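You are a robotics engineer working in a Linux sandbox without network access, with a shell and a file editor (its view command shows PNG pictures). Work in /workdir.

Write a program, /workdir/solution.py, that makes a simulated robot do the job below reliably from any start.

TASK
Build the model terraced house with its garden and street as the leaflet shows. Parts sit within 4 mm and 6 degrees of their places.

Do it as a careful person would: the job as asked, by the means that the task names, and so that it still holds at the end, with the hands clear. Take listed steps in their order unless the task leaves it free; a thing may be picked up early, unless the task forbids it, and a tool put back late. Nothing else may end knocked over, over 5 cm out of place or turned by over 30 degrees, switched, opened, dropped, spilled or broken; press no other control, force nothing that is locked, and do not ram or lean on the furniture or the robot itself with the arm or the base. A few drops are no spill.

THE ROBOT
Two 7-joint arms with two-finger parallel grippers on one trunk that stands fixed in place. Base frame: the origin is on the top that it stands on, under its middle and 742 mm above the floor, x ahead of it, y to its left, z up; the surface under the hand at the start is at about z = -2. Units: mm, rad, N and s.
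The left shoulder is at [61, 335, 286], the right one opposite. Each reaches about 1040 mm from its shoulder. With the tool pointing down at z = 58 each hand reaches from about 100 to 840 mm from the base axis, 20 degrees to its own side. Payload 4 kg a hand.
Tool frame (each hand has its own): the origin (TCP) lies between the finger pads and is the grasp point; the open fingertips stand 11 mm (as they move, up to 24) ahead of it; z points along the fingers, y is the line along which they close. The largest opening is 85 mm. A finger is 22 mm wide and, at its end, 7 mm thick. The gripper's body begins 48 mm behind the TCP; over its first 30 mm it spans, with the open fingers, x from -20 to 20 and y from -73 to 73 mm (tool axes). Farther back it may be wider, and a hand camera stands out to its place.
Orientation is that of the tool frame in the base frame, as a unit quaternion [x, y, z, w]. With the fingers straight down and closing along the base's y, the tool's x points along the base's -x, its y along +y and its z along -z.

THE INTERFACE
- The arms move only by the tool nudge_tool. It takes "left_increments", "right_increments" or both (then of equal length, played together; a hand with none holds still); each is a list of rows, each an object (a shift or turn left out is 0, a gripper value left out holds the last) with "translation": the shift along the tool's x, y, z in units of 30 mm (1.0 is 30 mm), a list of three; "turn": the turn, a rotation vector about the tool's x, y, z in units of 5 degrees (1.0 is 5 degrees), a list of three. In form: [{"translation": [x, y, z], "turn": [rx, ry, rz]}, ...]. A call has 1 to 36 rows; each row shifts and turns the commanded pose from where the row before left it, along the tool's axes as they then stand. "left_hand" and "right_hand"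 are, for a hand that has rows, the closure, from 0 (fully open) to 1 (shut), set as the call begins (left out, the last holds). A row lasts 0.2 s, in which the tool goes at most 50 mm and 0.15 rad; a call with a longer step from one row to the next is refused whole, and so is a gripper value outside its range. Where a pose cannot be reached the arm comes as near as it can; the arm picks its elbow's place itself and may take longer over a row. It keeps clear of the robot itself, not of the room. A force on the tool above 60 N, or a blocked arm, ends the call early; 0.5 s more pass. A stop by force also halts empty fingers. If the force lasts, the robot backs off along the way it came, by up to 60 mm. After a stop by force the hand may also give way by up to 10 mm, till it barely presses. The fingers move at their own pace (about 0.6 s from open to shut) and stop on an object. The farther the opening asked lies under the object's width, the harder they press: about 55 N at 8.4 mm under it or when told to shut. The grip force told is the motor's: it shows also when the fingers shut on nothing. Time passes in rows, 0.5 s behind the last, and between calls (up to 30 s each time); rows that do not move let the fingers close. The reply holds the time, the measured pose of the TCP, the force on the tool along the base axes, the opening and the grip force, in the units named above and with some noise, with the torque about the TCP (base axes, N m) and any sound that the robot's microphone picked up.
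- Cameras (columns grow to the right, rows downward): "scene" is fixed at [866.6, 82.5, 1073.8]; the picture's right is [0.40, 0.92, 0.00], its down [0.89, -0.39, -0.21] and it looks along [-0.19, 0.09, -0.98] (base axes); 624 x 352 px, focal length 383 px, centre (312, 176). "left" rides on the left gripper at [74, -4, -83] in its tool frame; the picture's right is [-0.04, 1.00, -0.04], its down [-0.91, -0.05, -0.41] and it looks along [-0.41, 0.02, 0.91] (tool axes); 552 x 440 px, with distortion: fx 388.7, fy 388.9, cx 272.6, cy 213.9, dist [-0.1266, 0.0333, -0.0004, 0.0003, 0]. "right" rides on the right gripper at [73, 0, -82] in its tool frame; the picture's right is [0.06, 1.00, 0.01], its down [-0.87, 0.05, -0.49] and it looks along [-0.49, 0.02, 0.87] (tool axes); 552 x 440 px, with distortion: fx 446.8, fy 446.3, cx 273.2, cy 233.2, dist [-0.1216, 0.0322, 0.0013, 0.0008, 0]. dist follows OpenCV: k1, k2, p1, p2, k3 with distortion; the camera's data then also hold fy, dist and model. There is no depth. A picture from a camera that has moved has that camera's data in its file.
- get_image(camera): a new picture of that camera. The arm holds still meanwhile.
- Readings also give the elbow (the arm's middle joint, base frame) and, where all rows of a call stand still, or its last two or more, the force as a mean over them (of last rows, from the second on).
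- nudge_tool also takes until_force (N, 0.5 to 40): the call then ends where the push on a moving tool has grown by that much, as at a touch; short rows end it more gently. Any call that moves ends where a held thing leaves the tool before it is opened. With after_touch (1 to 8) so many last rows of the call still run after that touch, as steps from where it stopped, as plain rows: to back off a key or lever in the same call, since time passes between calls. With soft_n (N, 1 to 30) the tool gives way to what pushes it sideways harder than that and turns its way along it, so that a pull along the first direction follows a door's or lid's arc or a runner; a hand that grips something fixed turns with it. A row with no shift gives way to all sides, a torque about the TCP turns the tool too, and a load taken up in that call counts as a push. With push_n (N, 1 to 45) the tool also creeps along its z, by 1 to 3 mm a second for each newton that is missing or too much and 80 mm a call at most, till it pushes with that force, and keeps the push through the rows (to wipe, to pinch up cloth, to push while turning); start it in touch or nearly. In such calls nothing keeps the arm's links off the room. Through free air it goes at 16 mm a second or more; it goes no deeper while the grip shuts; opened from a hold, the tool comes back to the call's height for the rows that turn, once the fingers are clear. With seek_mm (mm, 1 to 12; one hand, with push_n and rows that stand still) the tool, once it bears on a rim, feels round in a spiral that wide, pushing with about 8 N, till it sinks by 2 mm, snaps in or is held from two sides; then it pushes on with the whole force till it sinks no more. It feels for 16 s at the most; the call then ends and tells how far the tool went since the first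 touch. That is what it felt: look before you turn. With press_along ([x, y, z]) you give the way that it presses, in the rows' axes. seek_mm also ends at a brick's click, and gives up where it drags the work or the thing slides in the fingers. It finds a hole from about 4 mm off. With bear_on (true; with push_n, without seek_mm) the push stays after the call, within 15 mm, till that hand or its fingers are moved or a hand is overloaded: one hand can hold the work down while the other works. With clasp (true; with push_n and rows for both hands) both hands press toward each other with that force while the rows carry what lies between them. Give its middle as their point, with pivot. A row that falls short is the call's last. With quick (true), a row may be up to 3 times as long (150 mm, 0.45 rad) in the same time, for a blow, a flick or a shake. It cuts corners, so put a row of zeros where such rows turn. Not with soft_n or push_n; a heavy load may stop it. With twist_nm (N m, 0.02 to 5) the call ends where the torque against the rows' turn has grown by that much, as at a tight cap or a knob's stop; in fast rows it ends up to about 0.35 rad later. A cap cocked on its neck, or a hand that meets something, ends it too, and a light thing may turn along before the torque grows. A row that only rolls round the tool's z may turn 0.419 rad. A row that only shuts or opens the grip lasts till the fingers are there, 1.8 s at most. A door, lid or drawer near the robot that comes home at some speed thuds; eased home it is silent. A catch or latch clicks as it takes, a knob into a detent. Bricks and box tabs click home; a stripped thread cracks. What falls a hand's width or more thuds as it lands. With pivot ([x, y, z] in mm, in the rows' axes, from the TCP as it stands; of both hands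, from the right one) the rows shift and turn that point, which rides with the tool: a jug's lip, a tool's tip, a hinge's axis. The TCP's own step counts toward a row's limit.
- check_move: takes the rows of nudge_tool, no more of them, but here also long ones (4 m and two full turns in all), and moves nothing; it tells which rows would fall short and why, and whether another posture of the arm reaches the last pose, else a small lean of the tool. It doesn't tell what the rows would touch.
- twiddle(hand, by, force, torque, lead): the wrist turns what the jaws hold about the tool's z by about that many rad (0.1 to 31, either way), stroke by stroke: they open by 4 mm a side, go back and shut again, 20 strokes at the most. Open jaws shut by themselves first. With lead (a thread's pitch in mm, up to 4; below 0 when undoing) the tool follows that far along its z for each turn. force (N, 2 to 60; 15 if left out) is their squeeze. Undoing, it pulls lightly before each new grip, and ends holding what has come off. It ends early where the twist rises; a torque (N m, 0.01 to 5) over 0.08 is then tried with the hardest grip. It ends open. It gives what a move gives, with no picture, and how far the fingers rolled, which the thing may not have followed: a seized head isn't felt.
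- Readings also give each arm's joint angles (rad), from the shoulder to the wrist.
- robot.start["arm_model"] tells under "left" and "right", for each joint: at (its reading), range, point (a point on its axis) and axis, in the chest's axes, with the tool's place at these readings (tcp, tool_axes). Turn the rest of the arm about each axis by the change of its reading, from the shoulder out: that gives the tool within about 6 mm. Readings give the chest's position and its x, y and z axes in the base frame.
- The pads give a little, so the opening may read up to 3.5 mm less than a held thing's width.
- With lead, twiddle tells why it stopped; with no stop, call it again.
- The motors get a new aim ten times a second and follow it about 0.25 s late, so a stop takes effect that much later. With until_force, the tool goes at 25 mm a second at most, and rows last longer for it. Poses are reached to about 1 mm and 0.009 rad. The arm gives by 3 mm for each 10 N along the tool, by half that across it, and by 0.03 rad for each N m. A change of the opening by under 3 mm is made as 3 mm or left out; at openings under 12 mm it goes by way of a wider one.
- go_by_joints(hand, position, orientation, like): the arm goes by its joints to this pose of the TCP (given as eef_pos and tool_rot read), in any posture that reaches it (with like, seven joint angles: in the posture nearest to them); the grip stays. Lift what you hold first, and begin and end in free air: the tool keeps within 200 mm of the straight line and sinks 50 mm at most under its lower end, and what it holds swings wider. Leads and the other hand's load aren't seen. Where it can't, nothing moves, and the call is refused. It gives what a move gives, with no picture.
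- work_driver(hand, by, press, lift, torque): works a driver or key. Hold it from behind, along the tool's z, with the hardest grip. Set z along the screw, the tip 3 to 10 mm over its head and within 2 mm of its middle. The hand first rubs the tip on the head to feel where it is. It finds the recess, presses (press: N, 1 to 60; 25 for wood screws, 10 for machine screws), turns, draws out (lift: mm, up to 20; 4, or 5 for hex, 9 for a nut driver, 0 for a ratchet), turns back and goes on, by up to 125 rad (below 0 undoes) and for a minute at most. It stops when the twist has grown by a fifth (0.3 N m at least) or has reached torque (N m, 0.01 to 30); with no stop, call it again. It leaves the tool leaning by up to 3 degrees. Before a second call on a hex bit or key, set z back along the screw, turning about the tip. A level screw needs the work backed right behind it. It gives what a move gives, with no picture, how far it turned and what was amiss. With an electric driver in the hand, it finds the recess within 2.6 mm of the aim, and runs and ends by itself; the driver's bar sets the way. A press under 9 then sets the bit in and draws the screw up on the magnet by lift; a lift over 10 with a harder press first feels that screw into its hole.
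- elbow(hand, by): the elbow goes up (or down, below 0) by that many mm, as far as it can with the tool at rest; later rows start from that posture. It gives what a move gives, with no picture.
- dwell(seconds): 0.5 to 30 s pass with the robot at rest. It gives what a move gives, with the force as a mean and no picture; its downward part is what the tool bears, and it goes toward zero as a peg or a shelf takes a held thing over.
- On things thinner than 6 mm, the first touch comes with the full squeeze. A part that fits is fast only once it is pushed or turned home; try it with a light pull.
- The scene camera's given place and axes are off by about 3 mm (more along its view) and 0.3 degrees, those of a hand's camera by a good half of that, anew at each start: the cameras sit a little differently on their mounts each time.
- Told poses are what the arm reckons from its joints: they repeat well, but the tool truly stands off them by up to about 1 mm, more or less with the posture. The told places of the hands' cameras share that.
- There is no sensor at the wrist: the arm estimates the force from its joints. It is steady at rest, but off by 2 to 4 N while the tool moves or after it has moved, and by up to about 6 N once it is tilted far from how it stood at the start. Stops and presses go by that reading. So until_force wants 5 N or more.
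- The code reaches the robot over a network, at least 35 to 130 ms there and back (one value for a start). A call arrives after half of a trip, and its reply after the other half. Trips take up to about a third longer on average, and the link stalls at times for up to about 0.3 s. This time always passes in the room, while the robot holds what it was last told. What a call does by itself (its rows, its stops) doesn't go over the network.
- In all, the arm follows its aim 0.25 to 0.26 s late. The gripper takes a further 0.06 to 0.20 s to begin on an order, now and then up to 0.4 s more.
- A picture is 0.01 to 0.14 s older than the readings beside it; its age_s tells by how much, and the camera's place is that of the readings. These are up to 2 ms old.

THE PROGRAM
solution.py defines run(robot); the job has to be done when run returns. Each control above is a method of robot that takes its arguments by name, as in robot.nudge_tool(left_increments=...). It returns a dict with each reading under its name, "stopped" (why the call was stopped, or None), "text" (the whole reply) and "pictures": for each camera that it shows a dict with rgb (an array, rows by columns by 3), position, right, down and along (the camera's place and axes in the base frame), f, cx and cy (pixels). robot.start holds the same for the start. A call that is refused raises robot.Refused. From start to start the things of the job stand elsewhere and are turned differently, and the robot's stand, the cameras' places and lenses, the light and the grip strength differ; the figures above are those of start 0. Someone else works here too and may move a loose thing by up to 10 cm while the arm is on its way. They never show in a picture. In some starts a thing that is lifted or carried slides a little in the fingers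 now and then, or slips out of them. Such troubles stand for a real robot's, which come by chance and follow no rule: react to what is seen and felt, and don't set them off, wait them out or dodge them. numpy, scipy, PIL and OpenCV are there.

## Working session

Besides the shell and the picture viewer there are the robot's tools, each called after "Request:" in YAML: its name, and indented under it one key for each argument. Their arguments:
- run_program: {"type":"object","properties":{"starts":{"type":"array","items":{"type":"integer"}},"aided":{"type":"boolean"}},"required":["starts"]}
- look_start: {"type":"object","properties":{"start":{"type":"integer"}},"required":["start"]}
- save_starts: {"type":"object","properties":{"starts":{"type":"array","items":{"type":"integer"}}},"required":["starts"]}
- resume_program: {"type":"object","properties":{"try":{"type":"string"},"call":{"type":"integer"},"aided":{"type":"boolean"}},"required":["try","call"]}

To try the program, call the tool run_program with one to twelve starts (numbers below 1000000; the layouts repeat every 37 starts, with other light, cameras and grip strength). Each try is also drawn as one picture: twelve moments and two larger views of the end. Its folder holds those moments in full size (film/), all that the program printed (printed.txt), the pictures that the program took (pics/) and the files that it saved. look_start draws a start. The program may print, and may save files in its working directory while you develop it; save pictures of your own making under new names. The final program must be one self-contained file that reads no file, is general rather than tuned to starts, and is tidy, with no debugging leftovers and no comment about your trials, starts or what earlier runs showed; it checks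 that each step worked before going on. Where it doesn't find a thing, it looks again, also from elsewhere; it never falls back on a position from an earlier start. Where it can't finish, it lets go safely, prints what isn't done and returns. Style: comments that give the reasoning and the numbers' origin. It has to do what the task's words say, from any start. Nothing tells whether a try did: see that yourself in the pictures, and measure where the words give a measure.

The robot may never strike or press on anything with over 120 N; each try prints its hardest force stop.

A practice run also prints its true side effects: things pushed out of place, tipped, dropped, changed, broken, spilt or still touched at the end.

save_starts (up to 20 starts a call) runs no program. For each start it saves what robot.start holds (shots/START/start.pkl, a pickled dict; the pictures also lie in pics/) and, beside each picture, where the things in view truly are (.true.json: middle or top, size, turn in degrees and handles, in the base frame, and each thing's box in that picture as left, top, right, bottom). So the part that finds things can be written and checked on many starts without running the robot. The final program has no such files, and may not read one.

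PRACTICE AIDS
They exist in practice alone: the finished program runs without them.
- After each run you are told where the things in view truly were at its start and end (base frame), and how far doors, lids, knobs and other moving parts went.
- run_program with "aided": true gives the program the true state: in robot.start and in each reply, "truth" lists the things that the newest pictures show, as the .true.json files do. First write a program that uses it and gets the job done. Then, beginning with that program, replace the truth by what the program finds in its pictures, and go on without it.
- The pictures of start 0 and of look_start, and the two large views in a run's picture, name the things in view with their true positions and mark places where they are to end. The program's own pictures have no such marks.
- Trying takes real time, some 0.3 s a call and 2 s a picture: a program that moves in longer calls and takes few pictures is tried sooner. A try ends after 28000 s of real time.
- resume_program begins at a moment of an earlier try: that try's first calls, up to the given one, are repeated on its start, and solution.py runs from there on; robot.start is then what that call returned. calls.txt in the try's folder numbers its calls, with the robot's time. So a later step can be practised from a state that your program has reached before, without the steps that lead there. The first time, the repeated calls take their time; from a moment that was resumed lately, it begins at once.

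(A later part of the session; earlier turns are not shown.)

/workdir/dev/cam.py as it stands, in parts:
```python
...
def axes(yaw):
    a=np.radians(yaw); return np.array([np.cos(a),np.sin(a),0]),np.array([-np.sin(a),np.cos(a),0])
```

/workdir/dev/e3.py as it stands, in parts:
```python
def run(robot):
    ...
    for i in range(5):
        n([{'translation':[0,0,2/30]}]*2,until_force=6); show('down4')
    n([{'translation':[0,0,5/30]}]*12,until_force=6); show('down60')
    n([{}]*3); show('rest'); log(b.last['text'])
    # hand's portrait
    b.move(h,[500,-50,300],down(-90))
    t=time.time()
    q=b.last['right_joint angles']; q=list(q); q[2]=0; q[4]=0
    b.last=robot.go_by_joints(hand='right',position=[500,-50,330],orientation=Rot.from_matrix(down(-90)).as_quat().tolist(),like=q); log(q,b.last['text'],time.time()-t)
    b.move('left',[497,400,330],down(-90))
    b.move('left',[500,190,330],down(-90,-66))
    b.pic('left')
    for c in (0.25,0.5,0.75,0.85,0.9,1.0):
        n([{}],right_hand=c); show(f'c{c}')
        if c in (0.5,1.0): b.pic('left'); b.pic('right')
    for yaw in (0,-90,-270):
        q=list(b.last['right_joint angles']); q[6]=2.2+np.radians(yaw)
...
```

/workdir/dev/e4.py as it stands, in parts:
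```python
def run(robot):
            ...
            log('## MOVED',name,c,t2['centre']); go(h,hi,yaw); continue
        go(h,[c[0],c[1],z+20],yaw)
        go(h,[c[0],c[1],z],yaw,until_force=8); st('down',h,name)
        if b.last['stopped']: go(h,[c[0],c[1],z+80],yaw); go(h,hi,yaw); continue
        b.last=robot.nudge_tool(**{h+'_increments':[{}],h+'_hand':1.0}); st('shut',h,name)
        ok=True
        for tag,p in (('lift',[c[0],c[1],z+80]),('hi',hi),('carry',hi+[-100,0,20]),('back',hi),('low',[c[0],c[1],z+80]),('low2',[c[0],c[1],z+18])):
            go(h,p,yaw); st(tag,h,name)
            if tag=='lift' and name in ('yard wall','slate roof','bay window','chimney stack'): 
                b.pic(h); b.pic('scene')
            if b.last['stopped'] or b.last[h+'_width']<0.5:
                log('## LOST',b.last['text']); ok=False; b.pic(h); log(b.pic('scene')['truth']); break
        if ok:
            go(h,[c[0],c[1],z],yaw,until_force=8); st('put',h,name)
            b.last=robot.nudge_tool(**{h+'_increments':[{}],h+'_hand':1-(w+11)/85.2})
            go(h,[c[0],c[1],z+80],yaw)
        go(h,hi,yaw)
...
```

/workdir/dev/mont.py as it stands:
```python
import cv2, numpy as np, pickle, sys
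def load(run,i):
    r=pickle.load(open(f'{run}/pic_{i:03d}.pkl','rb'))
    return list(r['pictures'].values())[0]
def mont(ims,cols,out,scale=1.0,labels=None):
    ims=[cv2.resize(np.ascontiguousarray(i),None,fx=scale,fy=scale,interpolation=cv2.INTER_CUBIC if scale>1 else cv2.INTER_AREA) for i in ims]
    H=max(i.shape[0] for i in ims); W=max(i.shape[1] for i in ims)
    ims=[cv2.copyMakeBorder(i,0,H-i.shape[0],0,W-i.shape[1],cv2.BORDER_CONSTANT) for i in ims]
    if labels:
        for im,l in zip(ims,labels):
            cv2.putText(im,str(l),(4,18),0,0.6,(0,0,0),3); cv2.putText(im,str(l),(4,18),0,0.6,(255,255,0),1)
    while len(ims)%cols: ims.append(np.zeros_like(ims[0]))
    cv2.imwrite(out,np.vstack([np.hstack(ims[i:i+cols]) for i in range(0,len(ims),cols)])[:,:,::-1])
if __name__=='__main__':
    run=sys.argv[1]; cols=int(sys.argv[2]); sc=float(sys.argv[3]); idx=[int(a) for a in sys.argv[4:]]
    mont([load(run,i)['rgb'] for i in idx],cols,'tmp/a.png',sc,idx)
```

View /workdir/tmp/a.png

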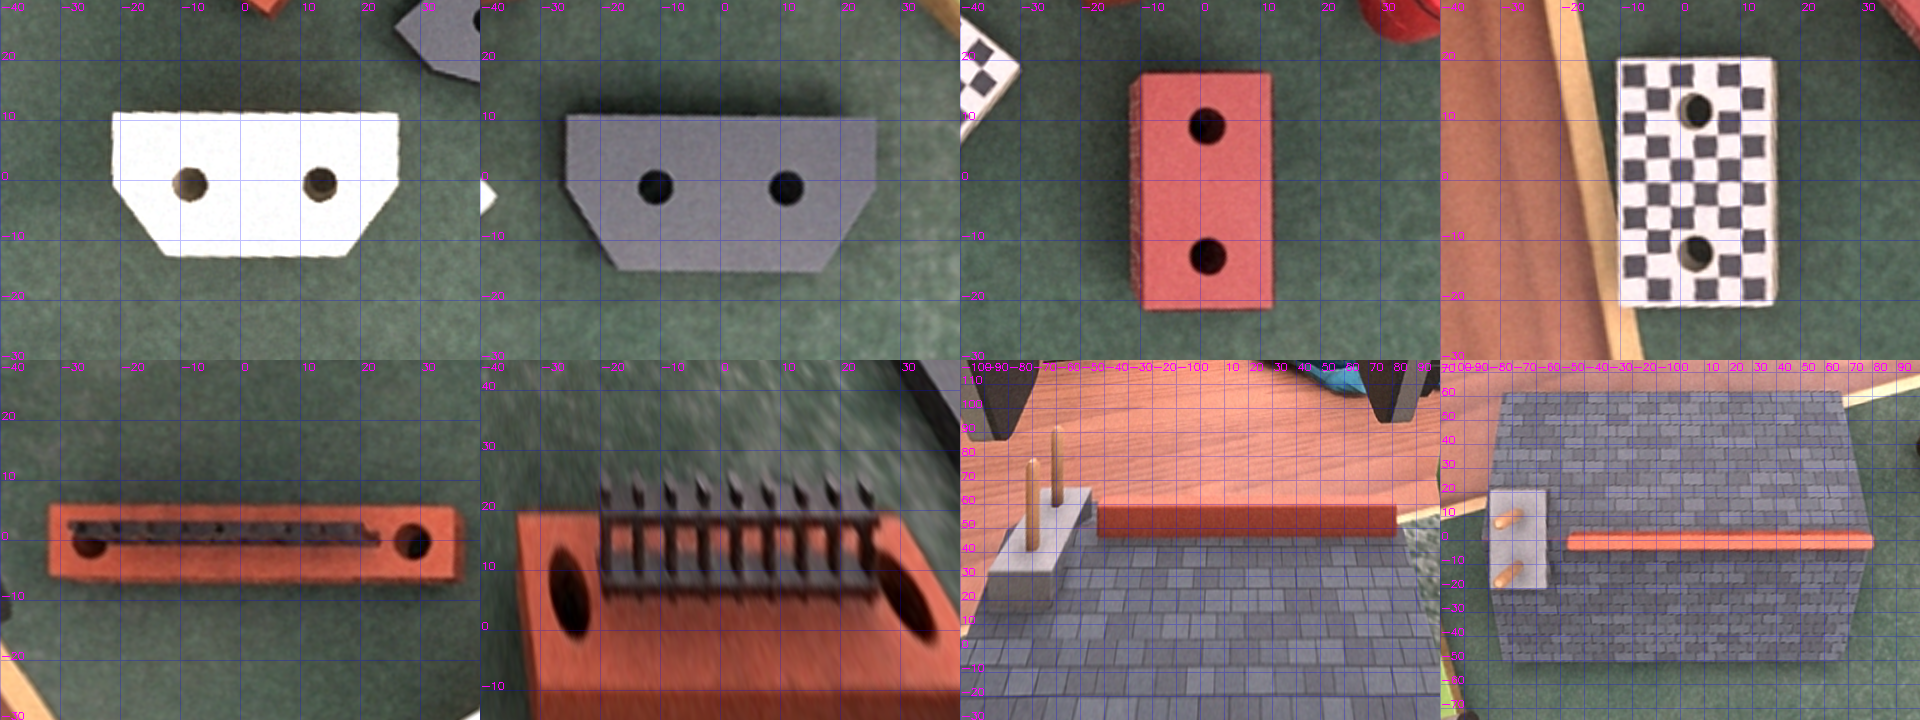

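```bash
cd /workdir; mkdir -p src; cat > src/01_geom.py <<'EOF'
"""Builds the model terraced house, with its garden and street, in the leaflet's order."""
import itertools
from functools import lru_cache

import cv2
import numpy as np
from scipy.spatial import ConvexHull
from scipy.spatial.transform import Rotation

X, Y, Z = np.eye(3)
DEG = np.pi / 180


# ---------------------------------------------------------------------------------------------
# Poses: 4 x 4 matrices, in mm and rad
# ---------------------------------------------------------------------------------------------

def pose(position=(0, 0, 0), turn=(0, 0, 0)):
    """The pose with this position and this rotation vector."""
    matrix = np.eye(4)
    matrix[:3, :3] = cv2.Rodrigues(np.asarray(turn, float))[0]
    matrix[:3, 3] = position
    return matrix


def frame(position, x_axis, y_axis, z_axis):
    matrix = np.eye(4)
    matrix[:3] = np.column_stack([x_axis, y_axis, z_axis, position])
    return matrix


def inv(matrix):
    return np.linalg.inv(matrix)


def apply(matrix, points):
    return np.asarray(points) @ matrix[:3, :3].T + matrix[:3, 3]


def rotate(matrix, vectors):
    return np.asarray(vectors) @ matrix[:3, :3].T


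def raised(matrix, height):
    return pose((0, 0, height)) @ matrix


def turn_between(start, end):
    """Rotation vector, in base axes, that takes one pose's axes to the other's."""
    return Rotation.from_matrix(end[:3, :3] @ start[:3, :3].T).as_rotvec()


def length(vectors):
    return np.linalg.norm(vectors, axis=-1)


def unit(vectors):
    return vectors / np.maximum(length(vectors), 1e-9)[..., None]

EOF
cat > src/02_shapes.py <<'EOF'

# ---------------------------------------------------------------------------------------------
# Shapes: every thing is a few convex solids, with printed lines and coloured patches
# ---------------------------------------------------------------------------------------------

def box(xs, ys, zs):
    """Corners of a box; a single number stands for that much to either side of zero."""
    spans = [(-span, span) if np.isscalar(span) else span for span in (xs, ys, zs)]
    return np.array(list(itertools.product(*spans)), float)


def prism(outline, height):
    return np.array([(x, y, z) for x, y in outline for z in (0, height)], float)


def ring(radius, z, x=0.0, y=0.0, sides=20):
    angles = np.arange(sides + 1) * 2 * np.pi / sides
    return np.column_stack([x + radius * np.cos(angles), y + radius * np.sin(angles),
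                            np.full(sides + 1, float(z))])


def turned(profile, x=0.0, y=0.0, sides=20):
    """Corners of a solid of revolution, from (radius, height) pairs."""
    return np.vstack([ring(radius, z, x, y, sides)[:-1] for radius, z in profile])


def peg(x, y, foot, top):
    return turned([(2.5, foot), (2.5, top - 2.5), (1.2, top)], x, y)


class Solid:
    """The convex hull of some corners, as planes (outward normal, offset), edges and triangles."""

    def __init__(self, corners, colour):
        hull = ConvexHull(corners)
        self.colour = colour
        self.corners = corners[hull.vertices]
        self.middle = (self.corners.min(0) + self.corners.max(0)) / 2
        self.radius = length(self.corners - self.middle).max()
        self.planes = np.unique(hull.equations.round(5) + 0.0, axis=0)
        self.triangles, self.normals = corners[hull.simplices], hull.equations[:, :3]
        self.edges = [(*corners[np.delete(hull.simplices[i], k)], self.normals[i], self.normals[j])
                      for i, row in enumerate(hull.neighbors) for k, j in enumerate(row)
                      if i < j and self.normals[i] @ self.normals[j] < 0.9999]

    def outside(self, points):
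        """How far points lie outside (at least); negative inside."""
        return (points @ self.planes[:, :3].T + self.planes[:, 3]).max(-1)

    def crossing(self, origins, rays, swell=0.0):
        """Where the lines origin + t * ray enter and leave; they miss where enter > leave."""
        height = origins @ self.planes[:, :3].T + self.planes[:, 3] - swell
        rate = rays @ self.planes[:, :3].T
        rate = np.where(np.abs(rate) < 1e-9, 1e-9, rate)
        t = -height / rate
        return np.where(rate < 0, t, -np.inf).max(-1), np.where(rate > 0, t, np.inf).min(-1)


class Shape:
    """A thing's model, with sample points on its edges and faces to compare with pictures.

    solids:  (corners, colour); one without a colour takes up room but is not looked for
    lines:   (points, outward normal) of printed lines and the rims of holes
    patches: (corners of a box, colour) for the surface inside that box
    """

    def __init__(self, solids, lines=(), patches=(), scale=1.0, pitch=1.5):
        self.solids = [Solid(corners * scale, colour) for corners, colour in solids]
        self.corners = np.vstack([solid.corners for solid in self.solids])
        self.low, self.high = self.corners.min(0), self.corners.max(0)
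        self.middle = (self.low + self.high) / 2
        self.radius = length(self.corners - self.middle).max()
        drawn = [solid for solid in self.solids if solid.colour]
        edges = [edge for solid in drawn for edge in solid.edges]
        for points, normal in lines:
            points = np.asarray(points, float) * scale
            edges += [(a, b, normal, normal) for a, b in zip(points, points[1:])]
        self.points, self.steps, self.sides = self._along(edges, pitch)
        # Facets that meet at under 25 degrees stand for a smooth surface: only its outline shows.
        bend = (self.sides[:, 0] * self.sides[:, 1]).sum(1)
        self.sharp = (bend < np.cos(25 * DEG)) | (bend > 0.9999)
        self.cage = np.vstack([self.corners, self._along(
            [edge for solid in self.solids for edge in solid.edges], 3.0)[0]])
        self._paint(drawn, [(corners * scale, colour) for corners, colour in patches])

    @staticmethod
    def _along(edges, pitch):
        """Points along edges, the stretch of edge each stands for, and the two faces' normals."""
        edges = np.array(edges, float)
        counts = np.maximum(1, np.round(length(edges[:, 1] - edges[:, 0]) / pitch)).astype(int)
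        which = np.repeat(np.arange(len(edges)), counts)
        steps = ((edges[:, 1] - edges[:, 0]) / counts[:, None])[which]
        index = np.concatenate([np.arange(count) + 0.5 for count in counts])
        return edges[which, 0] + steps * index[:, None], steps, edges[which, 2:]

    def _paint(self, solids, patches, count=900):
        """Scatters spots over the outer surface and notes each one's normal and colour."""
        triangles = np.vstack([solid.triangles for solid in solids])
        normals = np.vstack([solid.normals for solid in solids])
        colours = np.array([solid.colour for solid in solids for _ in solid.triangles], object)
        areas = length(np.cross(triangles[:, 1] - triangles[:, 0], triangles[:, 2] - triangles[:, 0]))
        random = np.random.default_rng(0)
        which = random.choice(len(areas), count, p=areas / areas.sum())
        spots = (triangles[which] * random.dirichlet(np.ones(3), count)[:, :, None]).sum(1)
        normals, colours = normals[which], colours[which]
        for corners, colour in patches:
            colours[((spots > corners.min(0) - 0.01) & (spots < corners.max(0) + 0.01)).all(1)] = colour
        bare = self.outside(spots + 0.5 * normals) > 0.2
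        self.spots, self.spot_normals, self.spot_colours = spots[bare], normals[bare], colours[bare]

    def outside(self, points):
        return np.min([solid.outside(points) for solid in self.solids], axis=0)

    def blocks(self, eye, points, swell, spare):
        """Which sight lines from eye to points enter the shape over `spare` mm before they end."""
        reach, rays = length(points - eye), unit(points - eye)
        blocked = np.zeros(len(points), bool)
        for solid in self.solids:
            along = np.clip(rays @ (solid.middle - eye), 0, reach)
            near = np.flatnonzero(~blocked & (length(eye + rays * along[:, None] - solid.middle)
                                              < solid.radius + 3))
            if len(near):
                enter, leave = solid.crossing(eye, rays[near], swell)
                blocked[near] = (0 < enter) & (enter < leave) & (enter < reach[near] - spare)
        return blocked


class Thing:
    """A shape at a pose in the base frame."""

    def __init__(self, name, shape, where):
        self.name, self.shape, self.pose = name, shape, where
        self.fitted = False

    @property
    def middle(self):
        return apply(self.pose, self.shape.middle)


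# --- The hand, in its tool frame (from the robot's description and its outline in pictures) ---

WIDEST = 85.2
PAD_LENGTH, PAD_HALF_WIDTH = 37.5, 11.0


def fingertip(width):
    """How far the tips stand ahead of the TCP: they swing on 57.5 mm links, from 11 to 24 mm."""
    return np.sqrt(57.5 ** 2 - (width / 2 - 5.7) ** 2) - 33


@lru_cache(maxsize=None)
def hand_shape(width):
    tip, gap = fingertip(width), width / 2
    linkage = [(14, gap + 1, tip - 39), (14, gap + 14, tip - 38), (14, gap + 29, tip - 45),
               (19.5, gap + 1, tip - 50), (19.5, gap + 14, tip - 50), (14, gap + 33, tip - 52),
               (14, 63 + 0.1 * width, -62 - 0.28 * width), (14, 58 + 0.1 * width, -72 - 0.28 * width),
               (19.5, 7, -85)]
    finger = [(box(PAD_HALF_WIDTH, (gap, gap + 7), (tip - PAD_LENGTH, tip)), "black"),
              (box(8, (gap + 7, gap + 13.5), (tip - 39, tip - 6)), None),
              (np.array([(side * x, y, z) for x, y, z in linkage for side in (-1, 1)]), None)]
    camera = [(x, y, z) for x, z in ((60, -88), (80, -77), (98, -107), (76, -120), (36, -126), (36, -112))
              for y in (-22, 22)]
    body = [np.vstack([box(19, 22, (-47, -47)), box(24, 42, (-82, -100))]),
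            turned([(30, -90), (38, -104), (38, -150), (46, -155), (46, -215)], sides=10),
            np.array(camera, float), box((-56, -28), 22, (-126, -78)), box((0, 82), 46, (-195, -145))]
    return Shape([(corners * (1, side, 1), colour) for corners, colour in finger for side in (-1, 1)]
                 + [(corners, None) for corners in body])


# --- The kit, as measured in close pictures, for a plot 240 mm wide; it comes in several sizes. ---
# A part's origin is the middle of its underside. The plot's is the middle of its top, with x to
# the right and y to the back as seen from the street.

HOUSE_Y, HALF_FRONT, HALF_SIDE = 40.0, 70.0, 50.0       # the walls' middle lines
POST_TOP, WALL_HEIGHT = 133.0, 65.0
BAY, PATH = (25.0, -25.5), (-34.0, -34.5)
RAILINGS = ((-85.0, -62.0), (19.0, -62.0))
TREE, PILLAR_BOX, LAMP = (100.0, -44.0), (-85.0, -94.0), (62.0, -94.0)
CHIMNEY_X, CHIMNEY_Z, CHIMNEY_PEG = -70.0, 54.0, 87.0   # on the roof
SHORT_PEG, LONG_PEG = 11.0, 55.0
MAT_HEIGHT = 7.5


def holes(places, height):
    return [(ring(3, z, x, y), normal) for x, y in places for z, normal in ((height, Z), (0, -Z))]


def rectangle(xs, ys, z):
    return [(xs[i], ys[j], z) for i, j in ((0, 0), (1, 0), (1, 1), (0, 1), (0, 0))]


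def plot_model():
    # A post is four bars that leave two grooves, 5.6 mm wide for walls of 4 mm.
    bars = [box((-8.8, 8.8), (2.8, 8.8), (0, POST_TOP)), box((2.8, 8.8), (-8.8, 2.8), (0, POST_TOP)),
            box(2.8, 2.8, (0, POST_TOP)), box((-8.8, -2.8), (-8.8, -2.8), (0, POST_TOP))]
    posts = [((bar + (HALF_FRONT, HALF_SIDE, 0)) * (i, j, 1) + (0, HOUSE_Y, 0), "cream")
             for bar in bars for i in (-1, 1) for j in (-1, 1)]
    short = [(PATH[0], PATH[1] + side) for side in (-12, 12)] + [TREE, PILLAR_BOX, LAMP]
    short += [(x + side, y) for x, y in RAILINGS for side in (-27, 27)]
    pegs = [(peg(x, y, 0, SHORT_PEG), "peg") for x, y in short]
    pegs += [(peg(BAY[0] + side, BAY[1], 0, LONG_PEG), "peg") for side in (-11, 11)]
    return dict(solids=[(box(120, 110, (-10, 0)), "lawn")] + posts + pegs,
                lines=[(rectangle((-70, 70), (-10, 90), 0), Z), ([(-120, -66, 0), (120, -66, 0)], Z)],
                patches=[(box(120, 110, (-10, -0.1)), "peg"), (box(120, (-110, -66), 0), "paving"),
                         (box(70, (-10, 90), 0), "wood")], pitch=2.0)


def wall_model(width, face, back=None, panes=()):
    half = width / 2
    patches = [(box(half, (-2, -2), (0, WALL_HEIGHT)), face), (box(half, (2, 2), (0, WALL_HEIGHT)), back or face)]
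    patches += [(box(xs, (-2, -2 if back else 2), zs), "glass") for xs, zs in panes]
    return dict(solids=[(box(half, 2, (0, WALL_HEIGHT)), "wood")], patches=patches, pitch=2.0)


def roof_model():
    gable = [(x, y, z) for x in (-82, 82) for y, z in ((-66, 6), (66, 6), (-66, 8), (66, 8), (0, 51))]
    return dict(solids=[(np.array(gable, float), "slate"), (box((-48, 79), 3, (47, 62)), "clay"),
                        (box((CHIMNEY_X - 13, CHIMNEY_X + 13), 22, (36, CHIMNEY_Z)), "lead"),
                        (box(60, 40, (0, 6)), None)]
                + [(peg(CHIMNEY_X, side, CHIMNEY_Z, CHIMNEY_PEG), "peg") for side in (-11, 11)],
                patches=[(box((side, side), 66, (0, 51)), "brick") for side in (-82, 82)], pitch=2.0)


def bay_outline(half, front_half, front):
    return [(side * x, y) for x, y in ((half, 12), (half, 0), (front_half, front)) for side in (-1, 1)]


MODELS = {
    "plot": plot_model(),
    "roof": roof_model(),
    "door wall": wall_model(132.8, "cream", "wood", [((-44, -24), (4, 44)), ((5, 45), (8, 50))]),
    "yard wall": wall_model(132.8, "stock", panes=[((-16, 16), (22, 50))]),
    "window wall": wall_model(132.8, "brick", panes=[((-38, -18), (16, 48)), ((18, 38), (16, 48))]),
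    "plain wall": wall_model(92.8, "brick"),
    "bay window": dict(solids=[(prism(bay_outline(24, 15, -12), 46), "cream")],
                       lines=holes([(-11, 0), (11, 0)], 46)),
    "bay roof": dict(solids=[(prism(bay_outline(26, 17, -14), 11), "slate")],
                     lines=holes([(-11, 0), (11, 0)], 11)),
    "path": dict(solids=[(box(13, 21, (0, 10)), "cream")], lines=holes([(0, -12), (0, 12)], 10),
                 patches=[(box(13, 21, (10, 10)), "tiles")]),
    "stack": dict(solids=[(box(11, 20, (0, 24)), "brick")], lines=holes([(0, -11), (0, 11)], 24)),
    "railing": dict(solids=[(box(34, 6, (0, 11)), "brick"), (box(23, 1.2, (11, 26)), "black"),
                            (box(23, 1.2, (26, 31)), None)], lines=holes([(-27, 0), (27, 0)], 11)),
    "pot": dict(solids=[(turned([(7.2, 0), (7.2, 3)]), "clay"), (turned([(6.4, 3), (6.0, 16)]), "clay"),
                        (turned([(7.0, 16), (7.0, 19)]), "clay")], lines=holes([(0, 0)], 19)),
    "pillar box": dict(solids=[(turned([(9.5, 0), (9.5, 38)]), "red"),
                               (turned([(10.5, 38), (10.5, 41), (8, 43.5), (3, 45)]), "red")]),
    "tree": dict(solids=[(turned([(7, 0), (7, 12)]), "bark"), (turned([(3.5, 12), (3.5, 24)]), "bark"),
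                         (turned([(4, 22), (11, 28), (15, 38), (14.5, 48), (11, 58), (6, 65), (1, 68)]), "leaf")]),
    "lamp": dict(solids=[(turned([(7, 0), (7, 12), (3, 20)]), "black"), (turned([(2.8, 20), (2.8, 66)]), "black"),
                         (turned([(4, 66), (7, 78)]), "peg"), (turned([(7.5, 78), (0.5, 86)]), "black")]),
}


def model(name, scale):
    return Shape(scale=scale, **MODELS[name])

EOF
cat > src/03_vision.py <<'EOF'

# ---------------------------------------------------------------------------------------------
# Pictures, and fitting shapes to the edges in them
# ---------------------------------------------------------------------------------------------

class View:
    """One picture, freed of its distortion, with the camera's pose and the hands as they stood."""

    def __init__(self, picture, hands=()):
        rgb = np.asarray(picture["rgb"], np.uint8)
        self.pose = frame(picture["position"], picture["right"], picture["down"], picture["along"])
        self.hands = list(hands)
        border = 20 if "dist" in picture else 0          # room for the corners, which move outward
        self.f, self.centre = picture["f"], np.array([picture["cx"], picture["cy"]]) - 0.5 + border
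        self.size = np.array(rgb.shape[1::-1]) + 2 * border
        lens = np.array([[self.f, 0, picture["cx"] - 0.5],
                         [0, picture.get("fy", self.f), picture["cy"] - 0.5], [0, 0, 1]])
        ideal = np.array([[self.f, 0, self.centre[0]], [0, self.f, self.centre[1]], [0, 0, 1]])
        u, v = cv2.initUndistortRectifyMap(lens, np.asarray(picture.get("dist", np.zeros(5)), float), None,
                                           ideal, tuple(self.size), cv2.CV_32FC1)
        self.rgb = cv2.remap(rgb, u, v, cv2.INTER_CUBIC, borderMode=cv2.BORDER_REPLICATE)
        self.filled = (u > 2) & (v > 2) & (u < rgb.shape[1] - 3) & (v < rgb.shape[0] - 3)

    @property
    def eye(self):
        return self.pose[:3, 3]

    def project(self, points):
        """Pixels and depths of points."""
        local = (points - self.eye) @ self.pose[:3, :3]
        depth = local[..., 2]
        return local[..., :2] / np.maximum(depth, 1)[..., None] * self.f + self.centre, depth

    def covers(self, points):
        pixels, depth = self.project(points)
        u, v = np.clip(pixels.round().astype(int), 0, self.size - 1).T
        return (depth > 20) & (pixels > 1).all(-1) & (pixels < self.size - 2).all(-1) & self.filled[v, u]

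    def shows(self, thing, points, others):
        """Which of these points of a thing (base frame) are in the picture and not hidden."""
        shown = self.covers(points)
        shown[shown] = in_sight(self.eye, points[shown], thing, [*others, *self.hands])
        return shown

    def outline(self, thing, others):
        """A thing's visible edge samples: base-frame points and the stretch each stands for."""
        shape = thing.shape
        sight = apply(inv(thing.pose), self.eye) - shape.points
        first, second = ((shape.sides * sight[:, None]).sum(2) > 0).T
        drawn = np.where(shape.sharp, first | second, first ^ second)
        points, steps = apply(thing.pose, shape.points[drawn]), rotate(thing.pose, shape.steps[drawn])
        shown = self.shows(thing, points, others)
        return points[shown], steps[shown]

    def edge_lines(self, points, steps):
        """Edge samples in the picture: pixels, unit normals and lengths."""
        pixels = self.project(points)[0]
        along = self.project(points + steps)[0] - pixels
        return pixels, unit(along[:, ::-1] * (1, -1)), length(along)

    def nearest_edges(self, pixels, normals, reach):
        """Along each normal, the offset (px) and contrast of the likeliest edge within reach."""
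        offsets = np.arange(-reach - 1.5, reach + 1.6, 0.5)
        image, profile = self.rgb.astype(np.float32), 0
        for aside in (-2, -1, 0, 1, 2):                  # averaging along the edge quiets the grain
            at = (pixels + aside * normals[:, ::-1] * (1, -1))[:, None] + offsets[:, None] * normals[:, None]
            profile = profile + cv2.remap(image, at.astype(np.float32), None, cv2.INTER_CUBIC,
                                          borderMode=cv2.BORDER_REPLICATE) / 5
        slope = length(profile[:, 3:] - profile[:, :-3]) / 1.5
        before, here, after = slope[:, :-2], slope[:, 1:-1], slope[:, 2:]
        offsets = (offsets[3:] + offsets[:-3])[1:-1] / 2
        merit = np.sqrt(here) * ((here >= before) & (here > after)) * np.exp(-0.5 * (offsets / reach) ** 2)
        pick = np.arange(len(pixels)), merit.argmax(1)
        before, here, after = before[pick], here[pick], after[pick]
        between = 0.25 * (before - after) / np.minimum(before - 2 * here + after, -1e-6)
        return offsets[pick[1]] + np.clip(between, -0.25, 0.25), here * (merit[pick] > 0)


def in_sight(eye, points, thing, others):
    """Which points of a thing can be seen from the eye, past the thing itself and the others."""
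    seen = np.ones(len(points), bool)
    reach, rays = length(points - eye), unit(points - eye)
    for other in [thing] + [other for other in others if other is not thing]:
        along = np.clip(rays @ (other.middle - eye), 0, reach)
        near = seen & (length(eye + rays * along[:, None] - other.middle) < other.shape.radius + 3)
        if near.any():
            into = inv(other.pose)
            swell, spare = (-0.25, 0.0) if other is thing else (1.0, 6.0)
            seen[near] = ~other.shape.blocks(apply(into, eye), apply(into, points[near]), swell, spare)
    return seen


class Play:
    """A doubt shared by the poses of some things or views: they may shift and turn together.

    The spreads (mm, degrees; one number or three) are along and about the axes of `axes`.
    """

    def __init__(self, members, axes, shift, turn, growth=0.0):
        self.members, self.axes = members, axes.copy()
        self.spread = np.r_[np.ones(3) * shift, np.ones(3) * turn * DEG, growth]
        self.taken = np.zeros(7)                         # in units of the spread

    def rates(self, points, gradients):
        """How edges at these points move in the picture with each freedom."""
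        arms, gradients = apply(inv(self.axes), points), gradients @ self.axes[:3, :3]
        return np.column_stack([gradients, np.cross(arms, gradients), (arms * gradients).sum(1)]) * self.spread

    def take(self, step):
        self.taken += step
        step = step * self.spread
        change = self.axes @ pose(step[:3], step[3:6]) @ np.diag([*[1 + step[6]] * 3, 1]) @ inv(self.axes)
        for member in self.members:
            member.pose = change @ member.pose


def fit(things, views, plays, others=(), reaches=(5, 4, 3, 2, 2, 1.5, 1.5), focus=None):
    """Moves things and views, within their plays, till the things' edges lie on the pictures'.

    Robust least squares, with the search for edges narrowed round by round. Edges far from
    `focus` count less, so that what is measured there does not hang on distant features.
    """
    for reach in reaches:
        rows, misses, weights = [], [], []
        for view, thing in itertools.product(views, things):
            points, steps = view.outline(thing, [*things, *others])
            if len(points) < 4:
                continue
            pixels, normals, lengths = view.edge_lines(points, steps)
            miss, contrast = view.nearest_edges(pixels, normals, reach)
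            slant = -((pixels - view.centre) * normals).sum(1) / view.f
            gradients = rotate(view.pose, np.column_stack([normals, slant])) * view.f
            gradients /= view.project(points)[1][:, None]
            rows.append(np.hstack([
                play.rates(points, gradients) * sign if sign else np.zeros((len(points), 7))
                for play in plays for sign in [(thing in play.members) - (view in play.members)]]))
            misses.append(miss)
            # One reading for each 4 px of edge, good to half a pixel where the contrast is fair.
            weight = np.minimum(lengths / 4, 1) * contrast ** 2 / (contrast ** 2 + 15 ** 2) / 0.5 ** 2
            if focus is not None:
                weight /= 1 + (length(points[:, None] - focus).min(1) / 45) ** 2
            weights.append(weight)
        if not rows:
            return
        rows, misses, weights = np.vstack(rows), np.concatenate(misses), np.concatenate(weights)
        taken, step = np.concatenate([play.taken for play in plays]), np.zeros(rows.shape[1])
        for _ in range(4):
            trust = weights / (1 + ((misses - rows @ step) / (0.4 * reach)) ** 2) ** 2
            step = np.linalg.solve(rows.T @ (rows * trust[:, None]) + np.eye(len(step)),
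                                   rows.T @ (trust * misses) - taken)
        for play, part in zip(plays, step.reshape(-1, 7)):
            play.take(part)

EOF
cat > dev/lib.py <<'EOF'
import glob, pickle, sys, time
for _f in sorted(glob.glob('/workdir/src/*.py')): exec(compile(open(_f).read(),_f,'exec'))
from mont import mont
np.set_printoptions(precision=2,suppress=True,linewidth=160)
def oldview(run,i,start,width=85.2):
    r=pickle.load(open(f'/workdir/runs/{run}/pic_{i:03d}.pkl','rb')); h,p=list(r['pictures'].items())[0]
    s=pickle.load(open(f'/workdir/shots/{start}/start.pkl','rb'))
    v=View(p); v.camera=h; v.truth=r.get('truth')
    if h!='scene':
        T=pose(s[h+'_eef_pos'],Rotation.from_quat(s[h+'_tool_rot']).as_rotvec())
        v.mount=inv(T)@View(s['pictures'][h]).pose
        v.tool=v.pose@inv(v.mount); v.hands=[Thing('hand',hand_shape(width),v.tool)]
    return v
def overlay(v,things,others=(),zoom=2,crop=None,size=None):
    P=[]
    for t in things:
        pts,st=v.outline(t,[*things,*others]); P.append(v.project(pts)[0])
    P=np.vstack(P); lo=np.zeros(2); hi=v.size
    if crop is not None:
        Q=P if crop is True else v.project(apply(crop.pose,crop.shape.corners))[0]
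        if len(Q):
            c=(Q.min(0)+Q.max(0))/2; r=min((Q.max(0)-Q.min(0)).max()/2+12,300); lo=c-r; hi=c+r
            if size: zoom=size/(2*r)
    M=np.array([[zoom,0,-lo[0]*zoom],[0,zoom,-lo[1]*zoom]])
    im=cv2.warpAffine(v.rgb,M,tuple(np.round((hi-lo)*zoom).astype(int)),flags=cv2.INTER_CUBIC)
    for p in (P-lo)*zoom: cv2.circle(im,tuple(np.round(p*16).astype(int)),14,(0,255,255),-1,cv2.LINE_AA,4)
    return im
EOF
cat > dev/m1.py <<'EOF'
from lib import *
V=[oldview('005_start0',i,0) for i in (0,1,2,3,4,5,6,7,9,10,14,15,16,20,24,26)]+[oldview('007_start0',i,0) for i in (1,6,8,9,10,11)]
s=0.992
plot=Thing('plot',model('plot',s),pose((550,170,16),(0,0,92*DEG)))
t=time.time()
for v in V: fit([plot],[v],[Play([v],v.pose,2,0.25)],reaches=(8,6,4,3,2,2))
print(time.time()-t)
def pieces(name,T,groups):
    M=MODELS[name]; out=[]
    for g in groups:
        sol=[M['solids'][i] for i in g]; c=np.vstack([a for a,_ in sol]); c=(c.min(0)+c.max(0))/2
        th=Thing(str(g),Shape([(a-c,col) for a,col in sol],scale=s),T@pose(c*s)); th.c=c; out.append(th)
    return out
P=pieces('plot',plot.pose,[[0]]+[[1+k,5+k,9+k,13+k] for k in range(4)]+[[i] for i in range(17,28)])
plays=[Play([v],v.pose,1,0.15) for v in V]+[Play([p],p.pose,2,0,0.03) for p in P[1:]]
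fit(P,V,plays,reaches=(5,4,3,3,2,2,1.5,1.5,1.5))
for p in P: print(p.name,p.c,apply(inv(plot.pose),p.pose[:3,3])/s,round(length(p.pose[:3,0]),3))
mont([overlay(V[i],P,zoom=1.6) for i in (0,5,8,9)],2,'/workdir/tmp/a.png')
EOF
cd dev; python3 m1.py
```

```text
2.5386691093444824
[0] [ 0.  0. -5.] [ 0.  0. -5.] 1.0
[1, 5, 9, 13] [-70.  -10.   66.5] [-70.09 -10.    65.65] 0.999
[2, 6, 10, 14] [-70.   90.   66.5] [-70.08  90.03  65.68] 1.001
[3, 7, 11, 15] [ 70.  -10.   66.5] [ 69.84 -10.    65.9 ] 0.997
[4, 8, 12, 16] [70.  90.  66.5] [69.87 90.   64.83] 1.006
[17] [-34.  -46.5   5.5] [-34.06 -47.9    5.3 ] 0.953
[18] [-34.  -22.5   5.5] [-34.1  -23.85   5.25] 0.963
[19] [100.  -44.    5.5] [102.02 -44.99   6.31] 1.006
[20] [-85.  -94.    5.5] [-85.21 -95.05   6.49] 0.997
[21] [ 62.  -94.    5.5] [ 61.99 -94.03   6.71] 1.007
[22] [-112.   -62.     5.5] [-111.24  -64.02    6.65] 1.016
[23] [-58.  -62.    5.5] [-57.14 -64.07   7.  ] 1.005
[24] [ -8.  -62.    5.5] [ -7.12 -64.08   7.  ] 0.998
[25] [ 46.  -62.    5.5] [ 46.95 -64.02   6.62] 0.988
[26] [ 14.  -25.5  27.5] [ 15.94 -25.5   27.92] 0.972
[27] [ 36.  -25.5  27.5] [ 37.99 -25.57  29.27] 1.0
```

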